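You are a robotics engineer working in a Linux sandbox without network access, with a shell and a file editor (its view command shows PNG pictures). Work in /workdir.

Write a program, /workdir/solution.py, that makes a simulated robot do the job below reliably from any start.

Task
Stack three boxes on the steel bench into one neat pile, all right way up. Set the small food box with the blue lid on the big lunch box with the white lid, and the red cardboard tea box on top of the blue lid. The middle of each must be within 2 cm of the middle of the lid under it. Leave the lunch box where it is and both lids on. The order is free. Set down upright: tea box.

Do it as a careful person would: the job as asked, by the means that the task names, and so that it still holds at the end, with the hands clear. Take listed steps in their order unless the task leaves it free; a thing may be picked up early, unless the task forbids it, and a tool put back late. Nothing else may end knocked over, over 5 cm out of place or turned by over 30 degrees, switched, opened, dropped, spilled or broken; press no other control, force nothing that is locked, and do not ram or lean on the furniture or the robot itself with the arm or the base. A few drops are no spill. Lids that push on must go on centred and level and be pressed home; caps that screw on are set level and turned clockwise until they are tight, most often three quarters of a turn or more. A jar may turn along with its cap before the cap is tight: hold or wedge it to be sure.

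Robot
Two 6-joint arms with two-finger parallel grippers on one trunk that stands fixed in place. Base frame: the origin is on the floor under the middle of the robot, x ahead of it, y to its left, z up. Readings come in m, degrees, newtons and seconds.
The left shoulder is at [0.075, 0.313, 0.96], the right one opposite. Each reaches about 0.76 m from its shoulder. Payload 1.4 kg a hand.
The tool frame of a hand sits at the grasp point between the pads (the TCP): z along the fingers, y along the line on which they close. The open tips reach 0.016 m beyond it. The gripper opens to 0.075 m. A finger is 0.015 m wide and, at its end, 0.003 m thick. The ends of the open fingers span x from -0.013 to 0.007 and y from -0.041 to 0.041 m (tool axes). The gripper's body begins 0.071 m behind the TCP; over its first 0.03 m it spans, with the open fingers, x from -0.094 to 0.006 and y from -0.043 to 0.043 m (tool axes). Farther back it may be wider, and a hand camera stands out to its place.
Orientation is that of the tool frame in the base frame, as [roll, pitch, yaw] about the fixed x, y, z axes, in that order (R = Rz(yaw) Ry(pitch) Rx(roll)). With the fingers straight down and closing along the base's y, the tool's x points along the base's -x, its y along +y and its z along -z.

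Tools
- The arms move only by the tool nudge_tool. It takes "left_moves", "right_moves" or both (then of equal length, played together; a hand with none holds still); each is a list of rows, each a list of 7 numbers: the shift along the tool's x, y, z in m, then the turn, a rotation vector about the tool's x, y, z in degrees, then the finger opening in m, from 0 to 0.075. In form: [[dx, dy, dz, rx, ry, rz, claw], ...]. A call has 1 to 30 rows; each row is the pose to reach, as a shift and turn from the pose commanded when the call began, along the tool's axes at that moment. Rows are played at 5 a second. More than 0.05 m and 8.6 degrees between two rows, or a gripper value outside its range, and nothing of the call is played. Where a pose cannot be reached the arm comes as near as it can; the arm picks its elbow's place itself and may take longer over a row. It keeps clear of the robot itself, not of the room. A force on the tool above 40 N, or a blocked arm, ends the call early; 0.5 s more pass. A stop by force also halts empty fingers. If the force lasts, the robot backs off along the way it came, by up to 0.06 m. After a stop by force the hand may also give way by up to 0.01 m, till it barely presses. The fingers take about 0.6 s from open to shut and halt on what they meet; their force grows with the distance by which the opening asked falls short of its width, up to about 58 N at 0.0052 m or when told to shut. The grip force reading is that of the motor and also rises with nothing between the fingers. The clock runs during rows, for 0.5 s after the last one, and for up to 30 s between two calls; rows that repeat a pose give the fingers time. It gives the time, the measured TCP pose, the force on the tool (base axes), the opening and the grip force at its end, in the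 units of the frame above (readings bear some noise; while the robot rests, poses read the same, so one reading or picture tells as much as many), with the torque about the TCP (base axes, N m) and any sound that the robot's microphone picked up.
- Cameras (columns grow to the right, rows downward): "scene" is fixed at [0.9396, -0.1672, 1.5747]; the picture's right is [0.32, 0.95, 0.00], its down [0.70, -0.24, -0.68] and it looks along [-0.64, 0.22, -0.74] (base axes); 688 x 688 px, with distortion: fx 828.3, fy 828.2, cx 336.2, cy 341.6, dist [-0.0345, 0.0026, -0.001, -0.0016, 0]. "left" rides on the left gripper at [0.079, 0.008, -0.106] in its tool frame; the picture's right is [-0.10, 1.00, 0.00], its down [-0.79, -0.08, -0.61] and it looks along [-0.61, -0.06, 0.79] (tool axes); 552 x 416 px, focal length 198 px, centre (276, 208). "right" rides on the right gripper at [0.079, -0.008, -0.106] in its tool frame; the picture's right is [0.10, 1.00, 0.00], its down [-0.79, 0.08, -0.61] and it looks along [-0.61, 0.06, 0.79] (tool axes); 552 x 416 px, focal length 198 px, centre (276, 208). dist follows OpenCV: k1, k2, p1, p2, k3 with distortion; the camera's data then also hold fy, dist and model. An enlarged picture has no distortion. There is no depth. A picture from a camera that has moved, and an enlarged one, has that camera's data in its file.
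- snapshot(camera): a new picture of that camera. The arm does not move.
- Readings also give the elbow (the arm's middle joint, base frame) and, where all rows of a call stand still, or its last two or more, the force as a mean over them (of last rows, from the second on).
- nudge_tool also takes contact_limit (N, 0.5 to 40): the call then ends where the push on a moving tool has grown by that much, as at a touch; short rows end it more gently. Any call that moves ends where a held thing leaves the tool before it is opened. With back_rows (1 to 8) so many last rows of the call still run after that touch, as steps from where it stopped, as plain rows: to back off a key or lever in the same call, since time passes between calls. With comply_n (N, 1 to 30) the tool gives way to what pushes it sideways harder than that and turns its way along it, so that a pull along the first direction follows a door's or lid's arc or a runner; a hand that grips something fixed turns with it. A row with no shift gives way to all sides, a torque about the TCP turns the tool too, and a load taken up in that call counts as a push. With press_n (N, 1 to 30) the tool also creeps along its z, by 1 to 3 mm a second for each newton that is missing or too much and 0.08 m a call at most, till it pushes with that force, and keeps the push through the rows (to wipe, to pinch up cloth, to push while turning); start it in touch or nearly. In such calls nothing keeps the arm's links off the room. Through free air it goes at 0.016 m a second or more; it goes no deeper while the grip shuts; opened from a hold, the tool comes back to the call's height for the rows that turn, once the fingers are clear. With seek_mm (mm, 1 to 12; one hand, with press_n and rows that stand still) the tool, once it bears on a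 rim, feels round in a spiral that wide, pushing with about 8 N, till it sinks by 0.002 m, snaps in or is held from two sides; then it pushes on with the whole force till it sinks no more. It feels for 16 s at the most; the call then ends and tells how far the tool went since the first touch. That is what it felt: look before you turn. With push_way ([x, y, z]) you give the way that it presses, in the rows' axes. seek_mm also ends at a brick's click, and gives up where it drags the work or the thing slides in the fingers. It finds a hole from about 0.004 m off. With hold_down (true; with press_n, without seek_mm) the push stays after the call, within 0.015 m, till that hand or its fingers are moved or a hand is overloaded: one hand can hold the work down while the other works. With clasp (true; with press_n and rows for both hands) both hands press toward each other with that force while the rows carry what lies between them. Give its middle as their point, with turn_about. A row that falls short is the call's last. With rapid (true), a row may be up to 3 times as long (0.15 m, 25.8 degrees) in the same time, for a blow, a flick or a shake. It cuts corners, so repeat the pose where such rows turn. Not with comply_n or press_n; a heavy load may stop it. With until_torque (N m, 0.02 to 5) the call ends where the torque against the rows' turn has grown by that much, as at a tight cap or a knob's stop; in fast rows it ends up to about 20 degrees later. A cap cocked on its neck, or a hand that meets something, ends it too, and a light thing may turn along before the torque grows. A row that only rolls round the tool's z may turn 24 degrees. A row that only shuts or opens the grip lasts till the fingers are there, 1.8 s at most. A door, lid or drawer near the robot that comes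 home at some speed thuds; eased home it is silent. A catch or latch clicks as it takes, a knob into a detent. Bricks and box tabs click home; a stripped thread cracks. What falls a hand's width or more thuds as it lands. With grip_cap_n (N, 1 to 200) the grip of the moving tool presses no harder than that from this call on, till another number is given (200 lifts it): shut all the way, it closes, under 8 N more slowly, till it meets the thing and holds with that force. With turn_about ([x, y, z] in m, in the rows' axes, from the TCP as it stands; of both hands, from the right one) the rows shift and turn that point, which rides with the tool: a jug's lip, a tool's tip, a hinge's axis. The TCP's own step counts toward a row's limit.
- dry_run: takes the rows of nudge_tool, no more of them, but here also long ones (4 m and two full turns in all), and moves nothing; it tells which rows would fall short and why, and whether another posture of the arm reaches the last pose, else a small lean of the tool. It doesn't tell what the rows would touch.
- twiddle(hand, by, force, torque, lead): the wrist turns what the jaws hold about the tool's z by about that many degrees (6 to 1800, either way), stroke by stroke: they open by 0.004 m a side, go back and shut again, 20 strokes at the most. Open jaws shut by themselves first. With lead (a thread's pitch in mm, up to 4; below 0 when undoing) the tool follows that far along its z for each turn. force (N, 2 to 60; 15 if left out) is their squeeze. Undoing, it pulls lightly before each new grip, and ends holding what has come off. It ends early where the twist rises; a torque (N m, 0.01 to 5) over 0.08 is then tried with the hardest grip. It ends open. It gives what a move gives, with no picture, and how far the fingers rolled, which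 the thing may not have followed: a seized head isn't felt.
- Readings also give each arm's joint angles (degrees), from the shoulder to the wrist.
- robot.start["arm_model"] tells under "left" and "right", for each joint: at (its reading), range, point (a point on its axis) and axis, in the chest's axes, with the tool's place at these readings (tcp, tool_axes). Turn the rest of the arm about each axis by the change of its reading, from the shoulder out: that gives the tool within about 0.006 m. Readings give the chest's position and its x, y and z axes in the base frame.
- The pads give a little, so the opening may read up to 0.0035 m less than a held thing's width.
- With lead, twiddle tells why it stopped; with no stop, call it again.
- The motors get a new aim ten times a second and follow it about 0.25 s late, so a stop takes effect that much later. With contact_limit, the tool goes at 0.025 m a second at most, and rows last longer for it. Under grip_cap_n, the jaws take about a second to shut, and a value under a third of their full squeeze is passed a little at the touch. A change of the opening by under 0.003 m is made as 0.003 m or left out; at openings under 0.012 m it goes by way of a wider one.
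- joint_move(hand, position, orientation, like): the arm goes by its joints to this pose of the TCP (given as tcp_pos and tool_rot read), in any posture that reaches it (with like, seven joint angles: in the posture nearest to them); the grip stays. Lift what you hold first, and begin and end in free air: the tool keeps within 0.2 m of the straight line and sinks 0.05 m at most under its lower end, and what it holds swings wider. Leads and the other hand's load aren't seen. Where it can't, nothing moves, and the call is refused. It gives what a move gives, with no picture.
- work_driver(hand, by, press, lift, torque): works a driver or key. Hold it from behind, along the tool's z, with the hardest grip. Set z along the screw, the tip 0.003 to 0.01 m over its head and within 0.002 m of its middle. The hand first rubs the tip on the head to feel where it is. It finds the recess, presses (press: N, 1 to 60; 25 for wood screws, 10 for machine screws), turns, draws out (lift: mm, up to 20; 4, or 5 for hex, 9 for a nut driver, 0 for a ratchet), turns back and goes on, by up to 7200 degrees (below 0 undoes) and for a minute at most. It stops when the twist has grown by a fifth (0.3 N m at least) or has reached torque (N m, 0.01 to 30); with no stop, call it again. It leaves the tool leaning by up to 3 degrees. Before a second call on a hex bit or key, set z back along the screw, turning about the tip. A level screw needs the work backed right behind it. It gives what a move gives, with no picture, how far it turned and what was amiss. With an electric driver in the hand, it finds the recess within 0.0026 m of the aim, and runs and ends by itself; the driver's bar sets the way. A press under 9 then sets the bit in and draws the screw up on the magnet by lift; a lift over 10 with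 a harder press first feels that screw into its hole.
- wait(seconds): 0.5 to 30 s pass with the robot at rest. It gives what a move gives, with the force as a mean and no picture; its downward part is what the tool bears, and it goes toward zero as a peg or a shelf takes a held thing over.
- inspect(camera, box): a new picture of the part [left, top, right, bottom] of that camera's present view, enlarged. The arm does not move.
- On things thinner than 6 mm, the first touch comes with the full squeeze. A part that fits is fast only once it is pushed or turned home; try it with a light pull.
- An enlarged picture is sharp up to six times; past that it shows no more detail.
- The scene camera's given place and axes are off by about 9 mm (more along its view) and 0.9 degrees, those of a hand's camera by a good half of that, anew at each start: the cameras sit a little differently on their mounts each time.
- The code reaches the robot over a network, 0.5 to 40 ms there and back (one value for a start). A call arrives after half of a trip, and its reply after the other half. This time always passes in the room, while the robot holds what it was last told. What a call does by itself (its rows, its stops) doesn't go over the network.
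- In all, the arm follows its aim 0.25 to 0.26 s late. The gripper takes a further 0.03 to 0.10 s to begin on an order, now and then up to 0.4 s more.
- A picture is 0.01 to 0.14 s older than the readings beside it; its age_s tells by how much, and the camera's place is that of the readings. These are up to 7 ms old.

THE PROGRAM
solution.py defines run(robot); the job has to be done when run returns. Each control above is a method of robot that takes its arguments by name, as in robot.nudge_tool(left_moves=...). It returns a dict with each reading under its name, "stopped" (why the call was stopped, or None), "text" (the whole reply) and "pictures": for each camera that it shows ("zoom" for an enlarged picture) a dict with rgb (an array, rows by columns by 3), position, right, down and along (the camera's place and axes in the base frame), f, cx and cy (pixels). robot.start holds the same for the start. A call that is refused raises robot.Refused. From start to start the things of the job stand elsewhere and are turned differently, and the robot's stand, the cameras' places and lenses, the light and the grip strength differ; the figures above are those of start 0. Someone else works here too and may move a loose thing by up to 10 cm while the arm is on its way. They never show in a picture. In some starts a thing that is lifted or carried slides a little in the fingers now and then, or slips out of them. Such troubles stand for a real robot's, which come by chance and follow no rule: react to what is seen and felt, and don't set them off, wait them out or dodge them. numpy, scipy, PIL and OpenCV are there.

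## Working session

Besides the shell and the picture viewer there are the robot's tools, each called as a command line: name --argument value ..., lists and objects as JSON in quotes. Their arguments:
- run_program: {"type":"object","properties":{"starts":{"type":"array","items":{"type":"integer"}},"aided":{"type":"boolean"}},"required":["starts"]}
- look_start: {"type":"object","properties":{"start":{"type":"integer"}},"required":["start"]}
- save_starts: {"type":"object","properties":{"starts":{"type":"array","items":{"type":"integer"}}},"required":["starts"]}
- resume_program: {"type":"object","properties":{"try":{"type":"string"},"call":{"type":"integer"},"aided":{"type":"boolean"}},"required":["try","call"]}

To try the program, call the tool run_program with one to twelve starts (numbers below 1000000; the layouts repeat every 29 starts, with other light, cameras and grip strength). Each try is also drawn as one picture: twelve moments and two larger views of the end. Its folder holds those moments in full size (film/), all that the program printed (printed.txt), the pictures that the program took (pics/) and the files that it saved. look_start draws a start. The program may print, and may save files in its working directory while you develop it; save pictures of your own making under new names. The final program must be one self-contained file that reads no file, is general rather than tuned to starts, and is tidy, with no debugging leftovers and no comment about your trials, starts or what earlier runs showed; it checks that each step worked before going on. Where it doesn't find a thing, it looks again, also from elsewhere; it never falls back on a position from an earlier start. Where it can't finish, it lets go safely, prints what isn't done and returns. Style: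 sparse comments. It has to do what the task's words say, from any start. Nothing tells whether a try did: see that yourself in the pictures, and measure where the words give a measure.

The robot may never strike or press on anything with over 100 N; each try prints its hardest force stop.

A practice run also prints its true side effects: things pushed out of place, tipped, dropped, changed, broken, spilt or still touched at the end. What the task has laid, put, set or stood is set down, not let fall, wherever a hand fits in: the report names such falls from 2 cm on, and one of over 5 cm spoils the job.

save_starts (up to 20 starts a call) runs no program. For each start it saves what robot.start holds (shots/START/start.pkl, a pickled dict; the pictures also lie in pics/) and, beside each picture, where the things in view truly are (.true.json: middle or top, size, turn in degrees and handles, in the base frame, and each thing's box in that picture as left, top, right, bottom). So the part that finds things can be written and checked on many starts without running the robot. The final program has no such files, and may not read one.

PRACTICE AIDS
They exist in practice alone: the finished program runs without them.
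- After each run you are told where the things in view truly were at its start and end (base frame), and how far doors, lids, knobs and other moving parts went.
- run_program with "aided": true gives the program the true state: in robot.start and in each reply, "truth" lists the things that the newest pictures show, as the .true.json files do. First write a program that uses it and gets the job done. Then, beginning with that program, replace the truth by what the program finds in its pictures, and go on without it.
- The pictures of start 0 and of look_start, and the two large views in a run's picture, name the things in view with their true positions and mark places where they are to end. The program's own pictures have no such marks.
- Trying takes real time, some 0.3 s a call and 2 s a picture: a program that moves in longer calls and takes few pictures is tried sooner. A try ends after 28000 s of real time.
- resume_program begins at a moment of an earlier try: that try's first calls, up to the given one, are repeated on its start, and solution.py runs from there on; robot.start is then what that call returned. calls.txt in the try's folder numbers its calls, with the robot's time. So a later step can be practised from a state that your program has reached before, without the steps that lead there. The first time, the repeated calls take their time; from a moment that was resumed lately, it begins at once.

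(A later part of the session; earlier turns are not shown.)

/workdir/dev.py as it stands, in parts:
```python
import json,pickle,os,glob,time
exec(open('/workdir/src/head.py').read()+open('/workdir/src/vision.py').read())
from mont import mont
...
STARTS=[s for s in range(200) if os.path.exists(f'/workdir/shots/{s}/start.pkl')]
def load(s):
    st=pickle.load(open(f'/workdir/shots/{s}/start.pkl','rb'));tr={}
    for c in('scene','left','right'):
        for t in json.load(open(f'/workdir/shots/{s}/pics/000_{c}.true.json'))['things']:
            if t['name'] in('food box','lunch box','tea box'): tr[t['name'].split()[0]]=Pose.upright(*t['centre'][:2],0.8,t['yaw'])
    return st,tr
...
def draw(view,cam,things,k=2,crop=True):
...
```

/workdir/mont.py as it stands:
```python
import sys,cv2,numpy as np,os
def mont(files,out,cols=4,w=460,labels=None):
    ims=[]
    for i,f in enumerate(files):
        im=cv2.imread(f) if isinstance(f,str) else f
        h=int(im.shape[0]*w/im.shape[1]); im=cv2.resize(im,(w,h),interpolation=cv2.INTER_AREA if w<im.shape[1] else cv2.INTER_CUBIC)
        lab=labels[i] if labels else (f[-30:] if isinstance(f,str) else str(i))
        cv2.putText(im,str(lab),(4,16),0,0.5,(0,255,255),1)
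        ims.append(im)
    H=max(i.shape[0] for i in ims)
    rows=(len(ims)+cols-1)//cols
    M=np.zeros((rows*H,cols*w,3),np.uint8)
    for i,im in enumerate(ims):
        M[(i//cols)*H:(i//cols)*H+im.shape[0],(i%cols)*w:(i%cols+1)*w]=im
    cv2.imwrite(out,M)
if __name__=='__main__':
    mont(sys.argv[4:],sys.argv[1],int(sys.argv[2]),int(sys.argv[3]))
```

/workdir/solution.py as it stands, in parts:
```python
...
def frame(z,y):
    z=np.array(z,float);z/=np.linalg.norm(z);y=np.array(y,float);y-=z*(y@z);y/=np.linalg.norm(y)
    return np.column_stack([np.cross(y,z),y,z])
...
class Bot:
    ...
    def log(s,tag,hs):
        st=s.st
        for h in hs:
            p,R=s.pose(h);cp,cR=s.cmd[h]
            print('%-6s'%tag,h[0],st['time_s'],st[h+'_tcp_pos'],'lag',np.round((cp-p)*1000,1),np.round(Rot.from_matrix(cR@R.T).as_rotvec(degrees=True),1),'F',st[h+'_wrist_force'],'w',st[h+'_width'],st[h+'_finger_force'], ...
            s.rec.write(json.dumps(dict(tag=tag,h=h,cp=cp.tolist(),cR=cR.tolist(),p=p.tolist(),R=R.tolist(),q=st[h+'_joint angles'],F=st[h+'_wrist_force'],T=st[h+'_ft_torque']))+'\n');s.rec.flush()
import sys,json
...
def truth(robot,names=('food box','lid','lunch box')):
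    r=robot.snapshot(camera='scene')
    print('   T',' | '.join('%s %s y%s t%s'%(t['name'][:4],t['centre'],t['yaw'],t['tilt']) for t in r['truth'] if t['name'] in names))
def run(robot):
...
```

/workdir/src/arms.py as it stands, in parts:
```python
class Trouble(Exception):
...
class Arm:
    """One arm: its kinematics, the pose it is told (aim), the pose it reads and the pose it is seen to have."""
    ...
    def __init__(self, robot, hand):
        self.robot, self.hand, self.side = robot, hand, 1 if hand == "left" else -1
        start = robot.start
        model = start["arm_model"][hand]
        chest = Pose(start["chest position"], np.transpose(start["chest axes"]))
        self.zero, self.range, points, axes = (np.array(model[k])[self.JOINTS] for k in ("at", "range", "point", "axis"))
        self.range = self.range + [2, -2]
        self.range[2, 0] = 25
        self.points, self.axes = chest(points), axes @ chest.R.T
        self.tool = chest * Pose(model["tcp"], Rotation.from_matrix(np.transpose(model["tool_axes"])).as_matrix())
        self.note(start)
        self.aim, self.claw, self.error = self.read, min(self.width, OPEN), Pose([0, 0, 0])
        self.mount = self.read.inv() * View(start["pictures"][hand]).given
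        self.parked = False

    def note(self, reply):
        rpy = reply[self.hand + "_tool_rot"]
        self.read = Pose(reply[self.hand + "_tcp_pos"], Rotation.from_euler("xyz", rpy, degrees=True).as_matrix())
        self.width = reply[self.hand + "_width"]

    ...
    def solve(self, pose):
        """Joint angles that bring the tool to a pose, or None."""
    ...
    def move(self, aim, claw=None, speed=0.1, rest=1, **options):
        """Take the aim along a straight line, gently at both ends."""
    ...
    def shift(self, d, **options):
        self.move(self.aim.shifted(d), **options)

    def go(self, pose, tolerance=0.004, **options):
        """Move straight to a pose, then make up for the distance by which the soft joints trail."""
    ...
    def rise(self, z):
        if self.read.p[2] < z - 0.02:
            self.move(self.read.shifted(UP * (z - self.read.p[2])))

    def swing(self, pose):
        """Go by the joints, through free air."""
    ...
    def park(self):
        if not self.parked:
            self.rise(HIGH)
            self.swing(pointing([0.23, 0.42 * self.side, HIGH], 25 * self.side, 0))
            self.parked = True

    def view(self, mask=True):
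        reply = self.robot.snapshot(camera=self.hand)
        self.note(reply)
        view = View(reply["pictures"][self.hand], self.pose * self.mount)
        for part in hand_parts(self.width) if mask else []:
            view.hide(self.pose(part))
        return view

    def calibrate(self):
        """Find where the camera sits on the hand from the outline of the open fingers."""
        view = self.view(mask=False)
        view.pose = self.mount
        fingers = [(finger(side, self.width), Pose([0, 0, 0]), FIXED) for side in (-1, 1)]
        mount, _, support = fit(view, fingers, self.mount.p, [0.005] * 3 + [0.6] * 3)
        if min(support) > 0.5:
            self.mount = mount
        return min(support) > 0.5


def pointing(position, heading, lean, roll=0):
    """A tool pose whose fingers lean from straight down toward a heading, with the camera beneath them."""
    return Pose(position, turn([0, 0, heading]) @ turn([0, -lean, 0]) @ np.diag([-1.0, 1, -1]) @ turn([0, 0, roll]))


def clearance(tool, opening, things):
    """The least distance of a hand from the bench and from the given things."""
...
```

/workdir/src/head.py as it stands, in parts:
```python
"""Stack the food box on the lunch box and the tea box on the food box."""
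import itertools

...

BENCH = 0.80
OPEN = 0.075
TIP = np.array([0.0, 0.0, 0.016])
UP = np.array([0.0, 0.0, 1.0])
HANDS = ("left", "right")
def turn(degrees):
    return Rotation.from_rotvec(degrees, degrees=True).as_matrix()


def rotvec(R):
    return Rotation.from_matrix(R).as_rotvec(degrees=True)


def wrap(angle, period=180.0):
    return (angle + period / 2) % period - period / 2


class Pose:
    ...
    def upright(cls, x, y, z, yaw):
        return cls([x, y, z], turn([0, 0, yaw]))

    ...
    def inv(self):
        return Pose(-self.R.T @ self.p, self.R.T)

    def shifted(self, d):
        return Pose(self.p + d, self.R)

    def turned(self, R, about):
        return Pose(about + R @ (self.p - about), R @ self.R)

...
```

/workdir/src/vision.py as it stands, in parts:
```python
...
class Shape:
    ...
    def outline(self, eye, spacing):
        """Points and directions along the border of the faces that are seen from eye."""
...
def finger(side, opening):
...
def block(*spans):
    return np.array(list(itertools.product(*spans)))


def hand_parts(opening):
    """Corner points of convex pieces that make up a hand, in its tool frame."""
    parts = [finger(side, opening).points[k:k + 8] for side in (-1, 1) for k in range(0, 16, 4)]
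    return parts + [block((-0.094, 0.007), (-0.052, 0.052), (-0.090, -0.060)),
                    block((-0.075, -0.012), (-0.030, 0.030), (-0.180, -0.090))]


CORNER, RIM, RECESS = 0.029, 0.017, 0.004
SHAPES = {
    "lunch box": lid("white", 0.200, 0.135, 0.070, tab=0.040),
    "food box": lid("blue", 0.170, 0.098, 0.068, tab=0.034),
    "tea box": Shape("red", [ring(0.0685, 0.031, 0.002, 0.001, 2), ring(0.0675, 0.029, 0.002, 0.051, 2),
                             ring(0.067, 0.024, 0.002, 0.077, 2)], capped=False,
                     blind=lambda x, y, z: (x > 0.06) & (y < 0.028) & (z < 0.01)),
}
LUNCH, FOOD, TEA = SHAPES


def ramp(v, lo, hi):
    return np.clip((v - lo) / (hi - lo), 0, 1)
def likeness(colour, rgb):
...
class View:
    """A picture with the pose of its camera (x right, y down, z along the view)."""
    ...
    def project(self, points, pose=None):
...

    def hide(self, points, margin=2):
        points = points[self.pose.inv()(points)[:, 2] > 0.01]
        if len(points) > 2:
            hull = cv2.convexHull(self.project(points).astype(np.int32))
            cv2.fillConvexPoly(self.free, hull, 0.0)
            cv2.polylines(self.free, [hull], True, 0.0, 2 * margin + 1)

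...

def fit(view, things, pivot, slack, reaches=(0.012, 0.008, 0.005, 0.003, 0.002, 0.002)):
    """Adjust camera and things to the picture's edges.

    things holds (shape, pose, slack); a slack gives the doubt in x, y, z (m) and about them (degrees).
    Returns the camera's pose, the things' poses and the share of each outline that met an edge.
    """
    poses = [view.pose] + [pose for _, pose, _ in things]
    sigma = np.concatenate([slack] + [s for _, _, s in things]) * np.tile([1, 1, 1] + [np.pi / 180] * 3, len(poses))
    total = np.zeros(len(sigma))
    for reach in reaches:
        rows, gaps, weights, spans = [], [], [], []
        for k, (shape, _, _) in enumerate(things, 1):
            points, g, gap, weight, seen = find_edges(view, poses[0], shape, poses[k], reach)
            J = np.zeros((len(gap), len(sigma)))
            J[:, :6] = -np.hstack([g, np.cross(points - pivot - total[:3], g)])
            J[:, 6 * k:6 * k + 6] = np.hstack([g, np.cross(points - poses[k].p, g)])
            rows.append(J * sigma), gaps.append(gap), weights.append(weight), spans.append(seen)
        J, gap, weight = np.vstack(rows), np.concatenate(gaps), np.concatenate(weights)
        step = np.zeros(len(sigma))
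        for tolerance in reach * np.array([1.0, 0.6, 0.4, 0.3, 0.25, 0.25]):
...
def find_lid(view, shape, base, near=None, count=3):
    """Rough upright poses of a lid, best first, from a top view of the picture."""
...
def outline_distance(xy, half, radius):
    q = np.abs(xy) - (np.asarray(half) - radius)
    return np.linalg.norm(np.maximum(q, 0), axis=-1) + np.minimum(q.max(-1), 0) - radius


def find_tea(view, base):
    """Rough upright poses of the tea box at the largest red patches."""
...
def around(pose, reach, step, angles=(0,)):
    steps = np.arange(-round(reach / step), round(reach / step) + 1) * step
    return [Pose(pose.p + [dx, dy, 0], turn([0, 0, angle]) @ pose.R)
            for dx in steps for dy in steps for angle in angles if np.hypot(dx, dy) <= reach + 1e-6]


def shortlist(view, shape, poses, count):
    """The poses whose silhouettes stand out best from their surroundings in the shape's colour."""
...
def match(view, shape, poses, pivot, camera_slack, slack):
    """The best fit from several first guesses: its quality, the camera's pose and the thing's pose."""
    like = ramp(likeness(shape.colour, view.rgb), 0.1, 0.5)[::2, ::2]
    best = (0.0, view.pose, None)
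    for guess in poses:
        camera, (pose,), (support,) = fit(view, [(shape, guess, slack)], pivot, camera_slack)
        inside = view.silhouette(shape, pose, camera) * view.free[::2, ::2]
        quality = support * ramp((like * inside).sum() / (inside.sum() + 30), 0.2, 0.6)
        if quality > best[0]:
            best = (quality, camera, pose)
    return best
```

```bash
cd /workdir && python3 - <<'E'
s=open('src/head.py').read()
s=s.replace("import itertools","import copy\nimport itertools")
s=s.replace("BENCH = 0.80\n","BENCH = 0.80\nHIGH = 1.04\n")
open('src/head.py','w').write(s)

s=open('src/vision.py').read()
s=s.replace('def fit(view, things, pivot, slack,','def fit(things, pivot, slack,')
s=s.replace("things holds (shape, pose, slack); a slack gives","things holds (view, shape, pose, slack), all views being of one picture. A slack gives\n   ")
s=s.replace("poses = [view.pose] + [pose for _, pose, _ in things]","poses = [things[0][0].pose] + [thing[2] for thing in things]")
s=s.replace("[s for _, _, s in things]","[thing[3] for thing in things]")
s=s.replace("for k, (shape, _, _) in enumerate(things, 1):","for k, (view, shape, _, _) in enumerate(things, 1):")
s=s.replace("fit(view, [(shape, guess, slack)], pivot, camera_slack)","fit([(view, shape, guess, slack)], pivot, camera_slack)")
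s=s.replace("LUNCH, FOOD, TEA = SHAPES\n","LUNCH, FOOD, TEA = SHAPES\nCAMERA = block((0.070, 0.102), (-0.022, 0.022), (-0.135, -0.103))\nFIXED = [1e-6] * 6\n")
s=s.replace('''    def hide(self, points, margin=2):''','''    def without(self, hulls):
        view = copy.copy(self)
        view.free = self.free.copy()
        for points in hulls:
            view.hide(points)
        return view

    def hide(self, points, margin=2):''')
open('src/vision.py','w').write(s)

s=open('src/arms.py').read()
s=s.replace('''        fingers = [(finger(side, self.width), Pose([0, 0, 0]), FIXED) for side in (-1, 1)]
        mount, _, support = fit(view, fingers,''','''        fingers = [(view, finger(side, self.width), Pose([0, 0, 0]), FIXED) for side in (-1, 1)]
        mount, _, support = fit(fingers,''')
s=s.replace("view = self.view(mask=False)","view = self.view()")
s=s.replace('''    def view(self, mask=True):
        reply = self.robot.snapshot(camera=self.hand)
        self.note(reply)
        view = View(reply["pictures"][self.hand], self.pose * self.mount)
        for part in hand_parts(self.width) if mask else []:
            view.hide(self.pose(part))
        return view
''','''    def view(self):
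        reply = self.robot.snapshot(camera=self.hand)
        self.note(reply)
        return View(reply["pictures"][self.hand], self.pose * self.mount)

    def hulls(self):
        return [self.pose(part) for part in hand_parts(self.width)]
''')
s=s.replace("pointing([0.23, 0.42 * self.side, HIGH], 25 * self.side, 0)","pointing([0.20, 0.52 * self.side, HIGH], 60 * self.side, 12)")
open('src/arms.py','w').write(s)
E
cat > src/job.py <<'E'


class Grip:
    """How a box is taken: poses and ways are given in the box's own frame."""

    def __init__(self, hand, opening, force, widths, choices, way, stages, vantage, tilts):
        self.hand, self.opening, self.force, self.widths = hand, opening, force, widths
        self.choices, self.way, self.stages = choices, way, stages
        self.vantage, self.tilts = np.array(vantage), tilts


def rim_grips():
    """The food box is wider than the jaws, so a nearly level hand pinches the rim of a long side."""
    tip = np.array([0.006, 0.012 - SHAPES[FOOD].half[1], SHAPES[FOOD].height - RIM / 2])
    for dip, heading in itertools.product(range(12, 37, 4), (60, 52, 72, 90)):
        tool = pointing(tip, heading, 90 - dip, -90)
        flat = pointing(tip - [0, 0.003, 0], heading, 90, -90)
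        yield tool.shifted(-tool.R @ TIP), flat.shifted(-flat.R @ TIP).inv()


def straddle_grips():
    for lean in (50, 56, 62, 66, 42, 34, 26):
        tool = pointing([-0.028, 0, 0.046 + 0.0004 * max(lean - 40, 0)], 0, lean)
        yield tool, tool.inv()


GRIPS = {
    FOOD: Grip("left", 0.044, 30, (0.011, 0.026), list(rim_grips()), lambda tool: np.array([0, 1.0, 0]),
               (0.04, 0.024), [0, -0.045, 0.11], range(6, 34, 3)),
    TEA: Grip("right", OPEN, 14, (0.042, 0.069), list(straddle_grips()), lambda tool: tool.R[:, 2],
              (0.075, 0.05), [-0.06, 0, 0.13], (0, -4, 4, -8, 8, -12, 12)),
}
LEAST_QUALITY = {LUNCH: 0.35, FOOD: 0.35, TEA: 0.2}
HALF_TURN = Pose.upright(0, 0, 0, 180)
FOOT = block((-0.07, 0.07), (-0.033, 0.033), (0,))
ON_PLANE = [0.03, 0.03, 1e-6, 1e-6, 1e-6, 6]
IN_JAWS = [0.008, 0.001, 0.008, 1.5, 6, 1.5]
SCENE_SLACK = [0.009, 0.009, 0.012, 0.9, 0.9, 0.9]
HAND_SLACK = [1e-6, 1e-6, 0.008, 3, 3, 3]


def seat(name, pose):
    """Where a box stands when it is set squarely on the lid of this one."""
    return pose.shifted(UP * (SHAPES[name].height - RECESS))


def beside(name, pose, other):
    """How far the middle of another thing lies outside the outline of this one."""
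    return outline_distance(pose.inv()(other.p)[:2], SHAPES[name].half, CORNER)


def apart(a, b):
    return np.linalg.norm((a.p - b.p)[:2])


def in_front(view, name, pose, things):
    """The hulls of the other things that may hide a part of this one."""
    def hides(other):
        if abs(other.p[2] - pose.p[2]) > 0.03:
            return other.p[2] > pose.p[2]
        return apart(other, view.pose) < apart(pose, view.pose)

    return [other(SHAPES[n].points) for n, other in things.items() if n != name and hides(other)]


def search(view, name, known, last, pivot, slack):
    """Look all over a picture for a box that stands on the bench or on one of the known lids."""
    shape = SHAPES[name]
    if name != TEA:
        view = view.without([])
        cover = sum(likeness(colour, view.rgb) > 0.6 for colour in {"blue", "red"} - {shape.colour})
        cover = cv2.morphologyEx(cover.astype(np.uint8), cv2.MORPH_OPEN, np.ones((5, 5), np.uint8))
        view.free *= cv2.dilate(cover, np.ones((3, 3), np.uint8)) == 0
    best = (LEAST_QUALITY[name], view.pose, None)
    for under in [None, *known]:
        base = BENCH if under is None else seat(under, known[under]).p[2]
        if name == TEA:
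            guesses = shortlist(view, shape, find_tea(view, base), 6)
        else:
            guesses = find_lid(view, shape, base, last.p if name == LUNCH and last else None)
        guesses += [last] if last and abs(last.p[2] - base) < 0.01 else []
        guesses += [seat(under, known[under])] if under else []
        for guess in guesses:
            near = [n for n, pose in known.items() if beside(n, pose, guess) < (0 if under == n else 0.02)]
            if (near[-1] if near else None) == under:
                masked = view.without(in_front(view, name, guess, known))
                best = max(best, match(masked, shape, [guess], pivot, slack, ON_PLANE), key=lambda m: m[0])
    return best[1:]


def scan(view, last, pivot, slack):
    """The boxes that a picture shows, and the pose of its camera."""
    found = {}
    for name in SHAPES:
        lids = {n: found.get(n) or last[n] for n in list(SHAPES)[:list(SHAPES).index(name)] if n in found or n in last}
        view.pose, pose = search(view, name, lids, last.get(name), pivot, FIXED if found else slack)
        if pose:
            found[name] = pose
    if found:
        things = [(view.without(in_front(view, n, pose, found)), SHAPES[n], pose, ON_PLANE) for n, pose in found.items()]
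        view.pose, poses, _ = fit(things, pivot, slack, reaches=(0.005, 0.003, 0.002, 0.002))
        found = dict(zip(found, poses))
    return found


class Job:
    def __init__(self, robot):
        self.robot = robot
        self.arms = {hand: Arm(robot, hand) for hand in HANDS}
        self.at = {}
        self.scene = self.scene_lunch = None
        self.held = self.way_out = None

    def prepare(self):
        for arm in self.arms.values():
            arm.rise(HIGH - 0.02)
            arm.move(arm.aim, OPEN, rest=3)
        for arm in reversed(self.arms.values()):
            for y in (0.18, 0.05, 0.28):
                arm.swing(pointing([0.42, y * arm.side, HIGH], -10 * arm.side, 12))
                if arm.calibrate():
                    break
            arm.park()

    def survey(self):
        """Find all boxes, in the scene camera or, failing that, with the hands from above."""
        for arm in self.arms.values():
            arm.park()
        view = View(self.robot.snapshot(camera="scene")["pictures"]["scene"], self.scene)
        found = scan(view, self.at, view.pose.p, SCENE_SLACK)
        if LUNCH in found:
            # While the lunch box stays put, the hand's measure of it corrects the scene camera.
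            if self.scene_lunch and apart(found[LUNCH], self.scene_lunch) < 0.008:
                offset = (self.at[LUNCH].p - found[LUNCH].p) * (apart(self.at[LUNCH], found[LUNCH]) < 0.07)
                found = {name: pose.shifted(offset) for name, pose in found.items()}
                view.pose = view.pose.shifted(offset)
            self.scene_lunch = found[LUNCH]
        self.scene = view.pose
        for hand, x, y in [("right", 0.40, -0.20), ("left", 0.40, 0.14), ("right", 0.44, -0.36),
                           ("left", 0.44, 0.28), ("right", 0.34, -0.06), ("left", 0.34, 0.04)]:
            if len(found) == len(SHAPES):
                break
            arm = self.arms[hand]
            arm.swing(pointing([x, y, HIGH + 0.08], -15 * arm.side, 25))
            seen = scan(arm.view().without(arm.hulls()), {**self.at, **found}, arm.pose.p, HAND_SLACK)
            found = seen if len(seen) == len(SHAPES) else {**seen, **found}
            arm.park()
        missing = [name for name in SHAPES if name not in found]
        if missing:
            raise Trouble("no upright " + " or ".join(missing) + " is to be seen")
        self.at = {name: found[name] for name in SHAPES}

    def locate(self, arm, name, view, reach, hulls=()):
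        """Measure a box and the true attitude of the hand in that hand's picture. Returns how far off it was."""
        shape, guess = SHAPES[name], self.at[name]
        hulls = [*hulls, *in_front(view, name, guess, self.at), *arm.hulls()]
        view = view.without(hulls)
        best = match(view, shape, around(guess, 0.01, 0.01), arm.pose.p, HAND_SLACK, ON_PLANE)
        if best[0] < 1.8 * LEAST_QUALITY[name]:
            guesses = around(guess, reach, 0.02, (0, -20, 20) if name == LUNCH else range(-45, 46, 15))
            guesses = shortlist(view, shape, guesses, 80 if name == LUNCH else 20)
            best = max(best, match(view, shape, guesses, arm.pose.p, HAND_SLACK, ON_PLANE), key=lambda m: m[0])
        quality, camera, pose = best
        if quality < LEAST_QUALITY[name]:
            raise Trouble(f"the {name} is not where it was")
        arm.error = arm.read.inv() * camera * arm.mount.inv()
        self.at[name] = pose
        return apart(pose, guess) + 0.002 * abs(wrap(pose.yaw - guess.yaw))

    def check_hold(self, arm, name):
        """Make sure that the box is in the jaws and measure how it sits there. Returns the picture."""
        view = arm.view()
        if not self.holds(arm, name):
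            raise Trouble(f"the {name} left the fingers")
        close = copy.copy(view)
        close.pose = arm.mount
        close = close.without(hand_parts(arm.width)[-2 if name == TEA else 0:])
        guesses = [self.held.shifted([dx, 0, dz]) for dx, dz in [(0, 0), (0.012, 0), (-0.012, 0), (0, 0.012), (0, -0.012)]]
        quality, _, pose = match(close, SHAPES[name], guesses, np.zeros(3), FIXED, IN_JAWS)
        if quality > LEAST_QUALITY[name]:
            self.held = pose
        return view

    def holds(self, arm, name):
        least, most = GRIPS[name].widths
        return arm.claw == 0 and least < arm.width < most

    def plan_setting(self, name, held, goal):
        """Tool poses with the box just touching its place, as level as the arm allows, and with it standing."""
        grip = GRIPS[name]
        for tilt, box in itertools.product(grip.tilts, (goal, goal * HALF_TURN)):
            flat = box * held.inv()
            if flat.R[:2, 2] @ (goal.p - self.arms[grip.hand].points[0])[:2] < 0:
                continue
            axis = np.cross(UP, flat.R[:, 2])
            tilted = box.turned(turn(axis * tilt / np.linalg.norm(axis)), box(UP * SHAPES[name].height / 2))
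            tool = tilted.shifted(UP * (goal.p[2] - tilted(FOOT)[:, 2].min())) * held.inv()
            stood = tool.shifted(UP * (flat.p[2] - tool.p[2]))
            if all(self.arms[grip.hand].solve(pose) is not None for pose in (tool.shifted(UP * 0.03), stood)):
                return tool, stood
        raise Trouble(f"the place for the {name} is out of reach")

    def plan_grip(self, name, goal):
        """The tool's pose on the box and the box's pose in the jaws, for a grip that also serves at the goal."""
        grip, arm = GRIPS[name], self.arms[GRIPS[name].hand]
        others = {n: pose for n, pose in self.at.items() if n != name}
        options = []
        for (tool, held), box in itertools.product(grip.choices, (self.at[name], self.at[name] * HALF_TURN)):
            poses = [box * tool, box * tool.shifted(-grip.way(tool) * grip.stages[0]), box * tool.shifted(grip.vantage)]
            if poses[0].R[:2, 2] @ (box.p - arm.points[0])[:2] < 0 or any(arm.solve(pose) is None for pose in poses):
                continue
            try:
                self.plan_setting(name, held, goal)
            except Trouble:
                continue
            options.append((min(clearance(pose, grip.opening, others) for pose in poses), box, tool, held))
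            if options[-1][0] > 0.008:
                break
        room, box, tool, held = max(options, key=lambda option: option[0], default=(-1, None, None, None))
        if room < -0.003:
            raise Trouble(f"the hand can't get at the {name}")
        self.at[name] = box
        return tool, held

    def pick(self, name, goal):
        grip, arm = GRIPS[name], self.arms[GRIPS[name].hand]
        for _ in range(3):
            tool, held = self.plan_grip(name, goal)
            vantage = self.at[name] * tool.shifted(grip.vantage)
            if arm.parked:
                arm.swing(vantage.shifted(UP * max(HIGH - vantage.p[2], 0)))
            arm.go(vantage, 0.01, claw=grip.opening)
            if self.locate(arm, name, arm.view(), 0.14) < 0.03:
                break
        way = grip.way(tool)
        self.way_out = -self.at[name].R @ way
        for back in grip.stages:
            arm.go(self.at[name] * tool.shifted(-way * back), 0.003)
            if self.locate(arm, name, arm.view(), 0.04) > 0.03:
                raise Trouble(f"the {name} has moved")
        arm.go(self.at[name] * tool.shifted(-way * back * 0.8), 0.003)
        arm.go(self.at[name] * tool, 0.006, speed=0.03)
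        arm.move(arm.aim, 0.0, rest=7, grip_cap_n=grip.force)
        if not self.holds(arm, name):
            raise Trouble(f"the fingers missed the {name}")
        self.held = held

    def lift(self, arm, z):
        """Raise the held box till its lowest corner is at this height."""
        low = (arm.pose * self.held)(FOOT)[:, 2].min()
        if low < z - 0.005:
            arm.go(arm.pose.shifted(UP * (z - low)), 0.008, speed=0.07)

    def carry(self, name, under, goal):
        """Bring the held box over its place, checking on both. Returns the place."""
        arm = self.arms[GRIPS[name].hand]
        for z in (self.at[name].p[2] + 0.03, max(goal.p[2], self.at[name].p[2], BENCH + 0.07) + 0.04):
            self.lift(arm, z)
            self.check_hold(arm, name)
        tool, _ = self.plan_setting(name, self.held, goal)
        offset = UP * 0.045 - tool.R[:, 2] * [0.05, 0.05, 0]
        for _ in range(5):
            arm.go(tool.shifted(offset), 0.005)
            view = self.check_hold(arm, name)
            self.at[name] = arm.pose * self.held
            if under:
                self.locate(arm, under, view, 0.14)
                goal = seat(under, self.at[under])
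            tool, _ = self.plan_setting(name, self.held, goal)
            if apart(tool, arm.pose) < 0.008:
                break
            offset = UP * (0.02 if apart(tool, arm.pose) < 0.08 else 0.03)
        return goal

    def set_down(self, name, goal):
        grip, arm = GRIPS[name], self.arms[GRIPS[name].hand]
        tool, stood = self.plan_setting(name, self.held, goal)
        arm.go(tool.shifted(UP * 0.008), 0.003, speed=0.04)
        arm.shift(UP * (tool.p[2] - 0.004 - arm.pose.p[2]), speed=0.02)
        way = stood.R @ self.held.R @ grip.way(self.held.inv())
        self.way_out = -way if name == TEA else -way * [1, 1, 0]
        arm.move(arm.aim.shifted(stood.p - tool.p), grip.opening, speed=0.012, rest=3)
        self.at[name], self.held = goal, None

    def withdraw(self, name):
        grip, arm = GRIPS[name], self.arms[GRIPS[name].hand]
        if arm.claw < grip.opening:
            arm.move(arm.aim, grip.opening, rest=3)
        if self.way_out is not None:
            start = arm.pose
            arm.go(start.shifted(self.way_out * 0.012), 0.005, speed=0.03)
            arm.go(start.shifted(self.way_out * (grip.stages[0] + 0.015)), 0.02, speed=0.06)
        self.held = self.way_out = None
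        arm.park()

    def transfer(self, name, under, goal):
        """Set a box on the lid of another or, with no lid named, at a place on the bench."""
        arm = self.arms[GRIPS[name].hand]
        try:
            self.pick(name, goal)
            origin = self.at[name]
            try:
                self.set_down(name, self.carry(name, under, goal))
            except Trouble:
                if self.held and self.holds(arm, name):
                    self.at[name] = arm.pose * self.held
                    self.set_down(name, self.carry(name, None, origin))
                raise
        finally:
            self.withdraw(name)

    def offset(self, name, under):
        """How far a box is from the middle of the lid it stands on; infinite if it stands elsewhere."""
        goal = seat(under, self.at[under])
        return apart(self.at[name], goal) if abs(self.at[name].p[2] - goal.p[2]) < 0.01 else np.inf

    def stack(self):
        self.prepare()
        self.survey()
        tea_home = self.at[TEA]
        tries = {FOOD: 0, TEA: 0}
        for _ in range(10):
            covered = self.offset(TEA, FOOD) < np.inf
            try:
                if self.offset(FOOD, LUNCH) > (0.017 if covered or tries[FOOD] > 2 else 0.011):
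                    if covered:
                        self.transfer(TEA, None, tea_home)
                    else:
                        tries[FOOD] += 1
                        self.transfer(FOOD, LUNCH, seat(LUNCH, self.at[LUNCH]))
                elif self.offset(TEA, FOOD) > (0.017 if tries[TEA] > 2 else 0.013):
                    tries[TEA] += 1
                    self.transfer(TEA, FOOD, seat(FOOD, self.at[FOOD]))
                else:
                    return
            except Trouble as trouble:
                print(f"Trying again: {trouble}.")
            self.survey()
        if max(self.offset(FOOD, LUNCH), self.offset(TEA, FOOD)) > 0.017:
            raise Trouble("too many attempts failed")


def run(robot):
    job = Job(robot)
    try:
        job.stack()
        print("Done: the three boxes are stacked.")
    except Trouble as trouble:
        print(f"Not done: {trouble}.")
E
cat > src/debug.py <<'E'


# ---- debugging wrapper (development only)
import sys, time
np.set_printoptions(precision=3, suppress=True, linewidth=170)
_log = open("log.txt", "w")
_S = {"n": 0, "t": 0, "robot": None}
def L(*a):
    _log.write("%6.1f " % _S["t"] + " ".join(str(x) for x in a) + "\n"); _log.flush()
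def _ps(p):
    return "None" if p is None else "%s y%.1f t%.1f" % (p.p, p.yaw, p.tilt)
_print = print
def print(*a):
    L("PRINT", *a); _print(*a)
def _wrap(cls, name, after=None, before=None):
    f = getattr(cls, name)
    def g(self, *a, **k):
        if before: before(self, a, k)
        r = f(self, *a, **k)
        if after: after(self, a, k, r)
        return r
    setattr(cls, name, g)
def _note(self, a, k, r):
    _S["t"] = a[0]["time_s"]; _S["F"] = a[0][self.hand + "_wrist_force"]; _S["q"] = a[0][self.hand + "_joint angles"]
    if a[0].get("truth"): _S["truth"] = a[0]["truth"]
    if a[0].get("stopped"): L("STOPPED", a[0]["stopped"])
    for line in a[0].get("text", "").splitlines():
        if "sound" in line.lower() or "short" in line.lower(): L("TEXT", line[:200])
_wrap(Arm, "note", _note)
_wrap(Arm, "move", lambda s, a, k, r: _S.__setitem__("n", _S["n"] + 1))
def _go(s, a, k, r):
    L("  go", s.hand[0], "%d calls" % _S["n"], s.pose.p, "miss", np.round((a[0].p - s.pose.p) * 1000), "lag", np.round((s.aim.p - s.read.p) * 1000), "w", s.width, "F", _S["F"])
_wrap(Arm, "go", _go, lambda s, a, k: _S.__setitem__("n", 0))
_wrap(Arm, "calibrate", lambda s, a, k, r: L("calibrate", s.hand, r, s.mount.p * 1000))
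def _truth():
    t = _S.pop("truth", None)
    if t: L("      true", " | ".join("%s %s y%s t%s" % (x["name"][:4], x["centre"], x["yaw"], x["tilt"]) for x in t if x["name"] in SHAPES))
_pics = []
_match = match
def match(view, shape, poses, pivot, cs, slack):
    r = _match(view, shape, poses, pivot, cs, slack)
    if r[2] is not None and r[0] > _S.get("best", (0,))[0]: _S["best"] = (r[0], view, shape, r[1], r[2])
    return r
def _save(tag):
    b = _S.pop("best", None)
    if not b: return 0
    q, view, shape, cam, pose = b
    im = (view.rgb[..., ::-1] * (0.6 + 0.4 * view.free[..., None])).astype(np.uint8).copy()
    for x, y in view.project(pose(shape.outline(pose.inv()(cam.p), 0.003)[0]), cam):
        cv2.circle(im, (int(round(x)), int(round(y))), 0, (0, 255, 0), 2)
    cv2.putText(im, "%.0fs %s %.2f" % (_S["t"], tag, q), (5, im.shape[0] - 8), 0, 0.6, (0, 255, 255), 2)
    cv2.imwrite("fit_%03d.jpg" % len(_pics), im); _pics.append(tag)
    return round(float(q), 2)
_locate = Job.locate
def locate(self, arm, name, *a, **k):
    _S.pop("best", None)
    try:
        r = _locate(self, arm, name, *a, **k)
    except Trouble:
        L("locate FAILED", name, _save(name)); _truth(); raise
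    L("locate", name, "q", _save(name), _ps(self.at[name]), "off %.0f" % (r * 1000), "err", np.round(arm.error.p * 1000), np.round(rotvec(arm.error.R), 1)); _truth()
    return r
Job.locate = locate
def _held(s, a, k, r):
    L("held", a[1], "q", _save("held"), "w", a[0].width, np.round(s.held.p * 1000), "drot", np.round(rotvec(s.held.R @ _S["h0"].R.T), 1), "dp", np.round((s.held.p - _S["h0"].p) * 1000), "=>", _ps(a[0].pose * s.held)); _truth()
_wrap(Job, "check_hold", _held, lambda s, a, k: _S.pop("best", None))
def _picked(s, a, k, r):
    _S["h0"] = s.held; L("picked", a[0], "w", s.arms[GRIPS[a[0]].hand].width, "q", np.round(_S["q"]))
_wrap(Job, "pick", _picked)
_wrap(Job, "plan_grip", lambda s, a, k, r: L("plan", a[0], "dip %.0f" % (r[0].tilt - 90), "heading %.0f" % np.degrees(np.arctan2(r[0].R[1, 2], r[0].R[0, 2]))))
_wrap(Job, "set_down", lambda s, a, k, r: L("set down", a[0], _ps(a[1]), "tool", _ps(s.arms[GRIPS[a[0]].hand].pose), "q", np.round(_S["q"])))
_search = search
def search(view, name, *a):
    _S.pop("best", None)
    r = _search(view, name, *a); L("  search", name, "q", _save(name), _ps(r[1])); return r
def _surveyed(s, a, k, r):
    L("survey", " | ".join(n[:4] + " " + _ps(p) for n, p in s.at.items()), "offsets %.0f %.0f" % (s.offset(FOOD, LUNCH) * 1000, s.offset(TEA, FOOD) * 1000))
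_wrap(Job, "survey", _surveyed)
E
cat > build.sh <<'E'
#!/bin/bash
cd /workdir
cat src/head.py src/vision.py src/arms.py src/job.py > solution.py
if [ "$1" = debug ]; then cat src/debug.py >> solution.py; fi
E
chmod +x build.sh
sed -i "s#open('/workdir/src/vision.py').read())#''.join(open('/workdir/src/%s.py'%n).read() for n in('vision','arms','job')))#" dev.py
cat > t4.py <<'E'
from dev import *
import sys
class R: pass
t=time.time()
for s in STARTS[int(sys.argv[1])::int(sys.argv[2])]:
    st,tr=load(s);v=View(st['pictures']['scene']);o=[]
    f=scan(v,{},v.pose.p,SCENE_SLACK)
    for n,k in(('lunch',LUNCH),('food',FOOD),('tea',TEA)):
        p=f.get(k)
        o.append('none' if p is None else 'e%s y%.1f'%(np.round((p.p-tr[n].p)*1000),wrap(p.yaw-tr[n].yaw)))
    r=R();r.start=st;j=Job(r);j.at={LUNCH:tr['lunch'],FOOD:tr['food'],TEA:tr['tea']}
    g=seat(LUNCH,tr['lunch'])
    try:
        tool,held=j.plan_grip(FOOD,g);a,_=j.plan_setting(FOOD,held,g);o.append('dip %.0f hd %.0f set %.0f'%(tool.tilt-90,np.degrees(np.arctan2(tool.R[1,2],tool.R[0,2])),a.tilt-90))
        j.at[FOOD]=g;g=seat(FOOD,g)
        tool,held=j.plan_grip(TEA,g);a,_=j.plan_setting(TEA,held,g);o.append('lean %.0f set %.0f room %.0f'%(180-tool.tilt,180-a.tilt,1000*clearance(j.at[TEA]*tool,OPEN,{n:p for n,p in j.at.items() if n!=TEA})))
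    except Trouble as e: o.append(str(e))
    print(s,' | '.join(o))
print(time.time()-t)
E
(OMP_NUM_THREADS=1 python3 t4.py 0 2 > /tmp/a.txt 2>&1 & OMP_NUM_THREADS=1 python3 t4.py 1 2 > /tmp/b.txt 2>&1; wait); sort -n /tmp/a.txt /tmp/b.txt
```

```text
0 e[-47.   8.  -0.] y1.7 | e[-55.  24.   0.] y1.7 | e[-36.  -9.   0.] y1.8 | dip 16 hd 60 set 6 | lean 26 set 38 room 6
1 e[  4. -12.   0.] y0.2 | e[  3. -11.  -0.] y0.3 | e[  6. -12.  -0.] y0.4 | dip 16 hd 60 set 6 | lean 50 set 50 room 35
2 e[-5. -0. -0.] y-0.3 | e[-4.  0.  0.] y-0.1 | e[-7. -1. -0.] y-0.3 | dip 16 hd 52 set 6 | lean 50 set 50 room 35
3 e[2. 1. 0.] y0.8 | e[-1.  1. -0.] y0.3 | e[ 3.  1. -0.] y0.7 | dip 16 hd 60 set 6 | lean 50 set 50 room 35
4 e[-12.  -3.  -0.] y0.1 | e[-13.  -2.   0.] y0.4 | e[-11.  -2.  -0.] y-0.0 | dip 16 hd 60 set 6 | lean 50 set 50 room 35
5 e[-55. -15.  -0.] y0.4 | e[-56.  -2.   0.] y-0.3 | e[-54. -14.  -0.] y0.5 | dip 16 hd 52 set 6 | lean 50 set 50 room 30
6 e[ 3. -1.  0.] y-0.3 | e[ 5.  0. -0.] y-0.8 | none | dip 16 hd 60 set 6 | lean 50 set 50 room 35
7 e[-4. -0.  0.] y-0.2 | e[-4.  0. -0.] y-0.1 | e[-6.  0. -0.] y-0.1 | dip 16 hd 60 set 6 | lean 50 set 50 room 23
8 e[  2. -24.  -0.] y0.3 | e[  0. -21.   0.] y0.6 | e[  3. -28.  -0.] y0.8 | dip 12 hd 52 set 6 | lean 50 set 50 room 35
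9 e[ 5.  7. -0.] y0.4 | e[2. 7. 0.] y-0.4 | none | dip 12 hd 52 set 6 | lean 50 set 50 room 35
10 e[ 5. -6.  0.] y-0.3 | e[ 5. -5. -0.] y0.0 | e[ 5. -6. -0.] y-0.3 | dip 12 hd 52 set 6 | lean 50 set 50 room 35
11 e[-44.   7.  -0.] y0.2 | e[-44.  16.   0.] y-0.1 | none | dip 16 hd 52 set 6 | lean 50 set 50 room 35
12 e[-7. -3. -0.] y-0.3 | e[-4. -2.  0.] y-0.9 | e[-9. -4.  0.] y-0.2 | dip 12 hd 60 set 6 | lean 50 set 62 room 35
13 e[-12. -11.  -0.] y-0.8 | e[ -9. -10.  -0.] y-1.0 | e[-16.  -9.  -0.] y-1.1 | dip 16 hd 52 set 6 | lean 50 set 50 room 35
14 e[12. -6.  0.] y0.8 | e[ 8. -5. -0.] y0.8 | e[15. -6. -0.] y1.4 | dip 16 hd 60 set 6 | lean 50 set 50 room 24
15 e[-14. -15.  -0.] y-0.0 | e[-13. -13.   0.] y-0.0 | e[-15. -16.   0.] y0.2 | dip 12 hd 52 set 6 | lean 50 set 50 room 35
16 e[-22.   2.  -0.] y1.0 | e[-25.   4.  -0.] y1.5 | e[-17.   1.  -0.] y1.2 | dip 16 hd 60 set 6 | lean 50 set 50 room 35
17 e[17. -2. -0.] y-0.2 | e[16.  4.  0.] y-0.8 | e[16. -4.  0.] y-0.2 | dip 12 hd 60 set 6 | lean 50 set 62 room 35
18 e[-46. -15.  -0.] y-0.6 | e[-42.  -3.   0.] y-0.7 | e[-45. -16.  -0.] y0.0 | dip 12 hd 52 set 6 | lean 50 set 50 room 33
19 e[ 4.  1. -0.] y0.3 | e[4. 1. 0.] y0.2 | e[ 5.  0. -0.] y0.4 | dip 16 hd 52 set 6 | lean 50 set 50 room 35
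20 e[5. 2. 0.] y0.6 | e[ 3.  2. -0.] y0.5 | e[ 8.  0. -0.] y0.5 | dip 16 hd 52 set 6 | lean 50 set 50 room 35
21 e[-38.  -5.  -0.] y-0.7 | e[-34.  -2.   0.] y-0.9 | e[-37.  -6.  -0.] y-0.1 | dip 16 hd 60 set 6 | lean 66 set 66 room 0
23 e[ 1. -6. -0.] y-0.0 | e[ 1. -5.  0.] y0.0 | e[-1. -6. -0.] y-0.4 | dip 16 hd 52 set 6 | lean 50 set 50 room 35
24 e[ -6. -15.   0.] y-0.4 | e[ -4. -14.  -0.] y-0.5 | e[ -8. -15.  -0.] y-0.2 | dip 16 hd 60 set 6 | lean 50 set 50 room 33
25 e[12. 11.  0.] y0.7 | e[ 8. 11. -0.] y1.1 | e[17. 12.  0.] y1.3 | dip 12 hd 52 set 6 | lean 50 set 50 room 35
27 e[-22.  -1.  -0.] y0.3 | e[-21.   8.   0.] y-0.3 | e[-21. -15.   0.] y-0.1 | dip 20 hd 52 set 6 | lean 50 set 50 room 35
28 e[-1. 17. -0.] y-0.1 | e[-1. 28.  0.] y-0.2 | e[-4.  2.  0.] y0.2 | dip 16 hd 52 set 6 | lean 50 set 50 room 35
29 e[-5. -2.  0.] y0.6 | e[-8. -1. -0.] y0.0 | e[-5. -4. -0.] y0.9 | dip 16 hd 60 set 6 | lean 26 set 38 room 6
30 e[ -0. -11.  -0.] y0.5 | e[ -2. -10.   0.] y0.5 | e[  2. -13.  -0.] y0.6 | dip 16 hd 60 set 6 | lean 50 set 50 room 35
31 e[ -6. -16.  -0.] y-0.1 | e[ -5. -10.   0.] y-0.9 | e[ -7. -20.   0.] y0.8 | dip 16 hd 52 set 6 | lean 50 set 50 room 35
32 e[-15. -47.  -0.] y0.2 | e[-14. -37.  -0.] y-0.5 | e[-15. -52.   0.] y0.7 | dip 16 hd 60 set 6 | lean 50 set 50 room 35
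33 e[-11.  -3.  -0.] y0.4 | e[-12.  -2.   0.] y0.4 | e[-11.  -3.  -0.] y0.7 | dip 16 hd 60 set 6 | lean 50 set 50 room 35
34 e[-10. -20.  -0.] y-0.1 | e[ -8. -12.   0.] y-0.7 | e[-12. -20.  -0.] y-0.0 | dip 16 hd 52 set 6 | lean 50 set 50 room 30
35 e[-14.  -9.   0.] y-1.2 | e[-10.  -8.  -0.] y-0.8 | e[-19.  -8.  -0.] y-1.0 | dip 16 hd 60 set 6 | lean 50 set 50 room 35
36 e[-18.  -3.   0.] y-0.6 | e[-16.  -2.  -0.] y-0.5 | e[-22.  -6.   0.] y-2.6 | dip 16 hd 60 set 6 | lean 50 set 50 room 23
37 e[-35.   1.  -0.] y-0.2 | e[-34.   5.   0.] y-0.4 | e[-34. -12.   0.] y0.3 | dip 12 hd 52 set 6 | lean 50 set 50 room 35
38 e[10. -2.  0.] y0.2 | e[ 9. -1. -0.] y0.2 | e[ 9. -5. -0.] y-3.5 | dip 12 hd 52 set 6 | lean 50 set 50 room 35
39 e[-11.  -4.  -0.] y0.2 | e[-11.  -3.   0.] y0.5 | e[-12. -10.   0.] y1.2 | dip 12 hd 52 set 6 | lean 50 set 50 room 35
53.19632029533386
53.403018951416016
```

```bash
cd /workdir && cat > t5.py <<'E'
from dev import *
ims=[]
for s in (0,5,18):
    st,tr=load(s);v=View(st['pictures']['scene'])
    f=scan(v,{},v.pose.p,SCENE_SLACK)
    print(s,v.given.inv()(v.pose.p),rotvec(v.given.R.T@v.pose.R),v.f,v.dist)
    for k in f: ims.append(draw(v,v.pose,[(SHAPES[k],f[k])],k=4))
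mont(ims,'v/a.png',3,600)
E
python3 t5.py
```

```text
0 [-0.0032 -0.0105 -0.021 ] [ 2.282   0.3717 -0.6238] [828.3 828.2] [-0.0345  0.0026 -0.001  -0.0016  0.    ]
5 [-0.0015 -0.0104 -0.0206] [ 1.4043  0.4987 -0.4883] [830.6 830.4] [-0.0345  0.0026 -0.001  -0.0016  0.    ]
18 [-0.0006 -0.01   -0.02  ] [ 1.6929  0.4186 -0.4248] [880.7 880.5] [-0.0345  0.0026 -0.001  -0.0016  0.    ]
```

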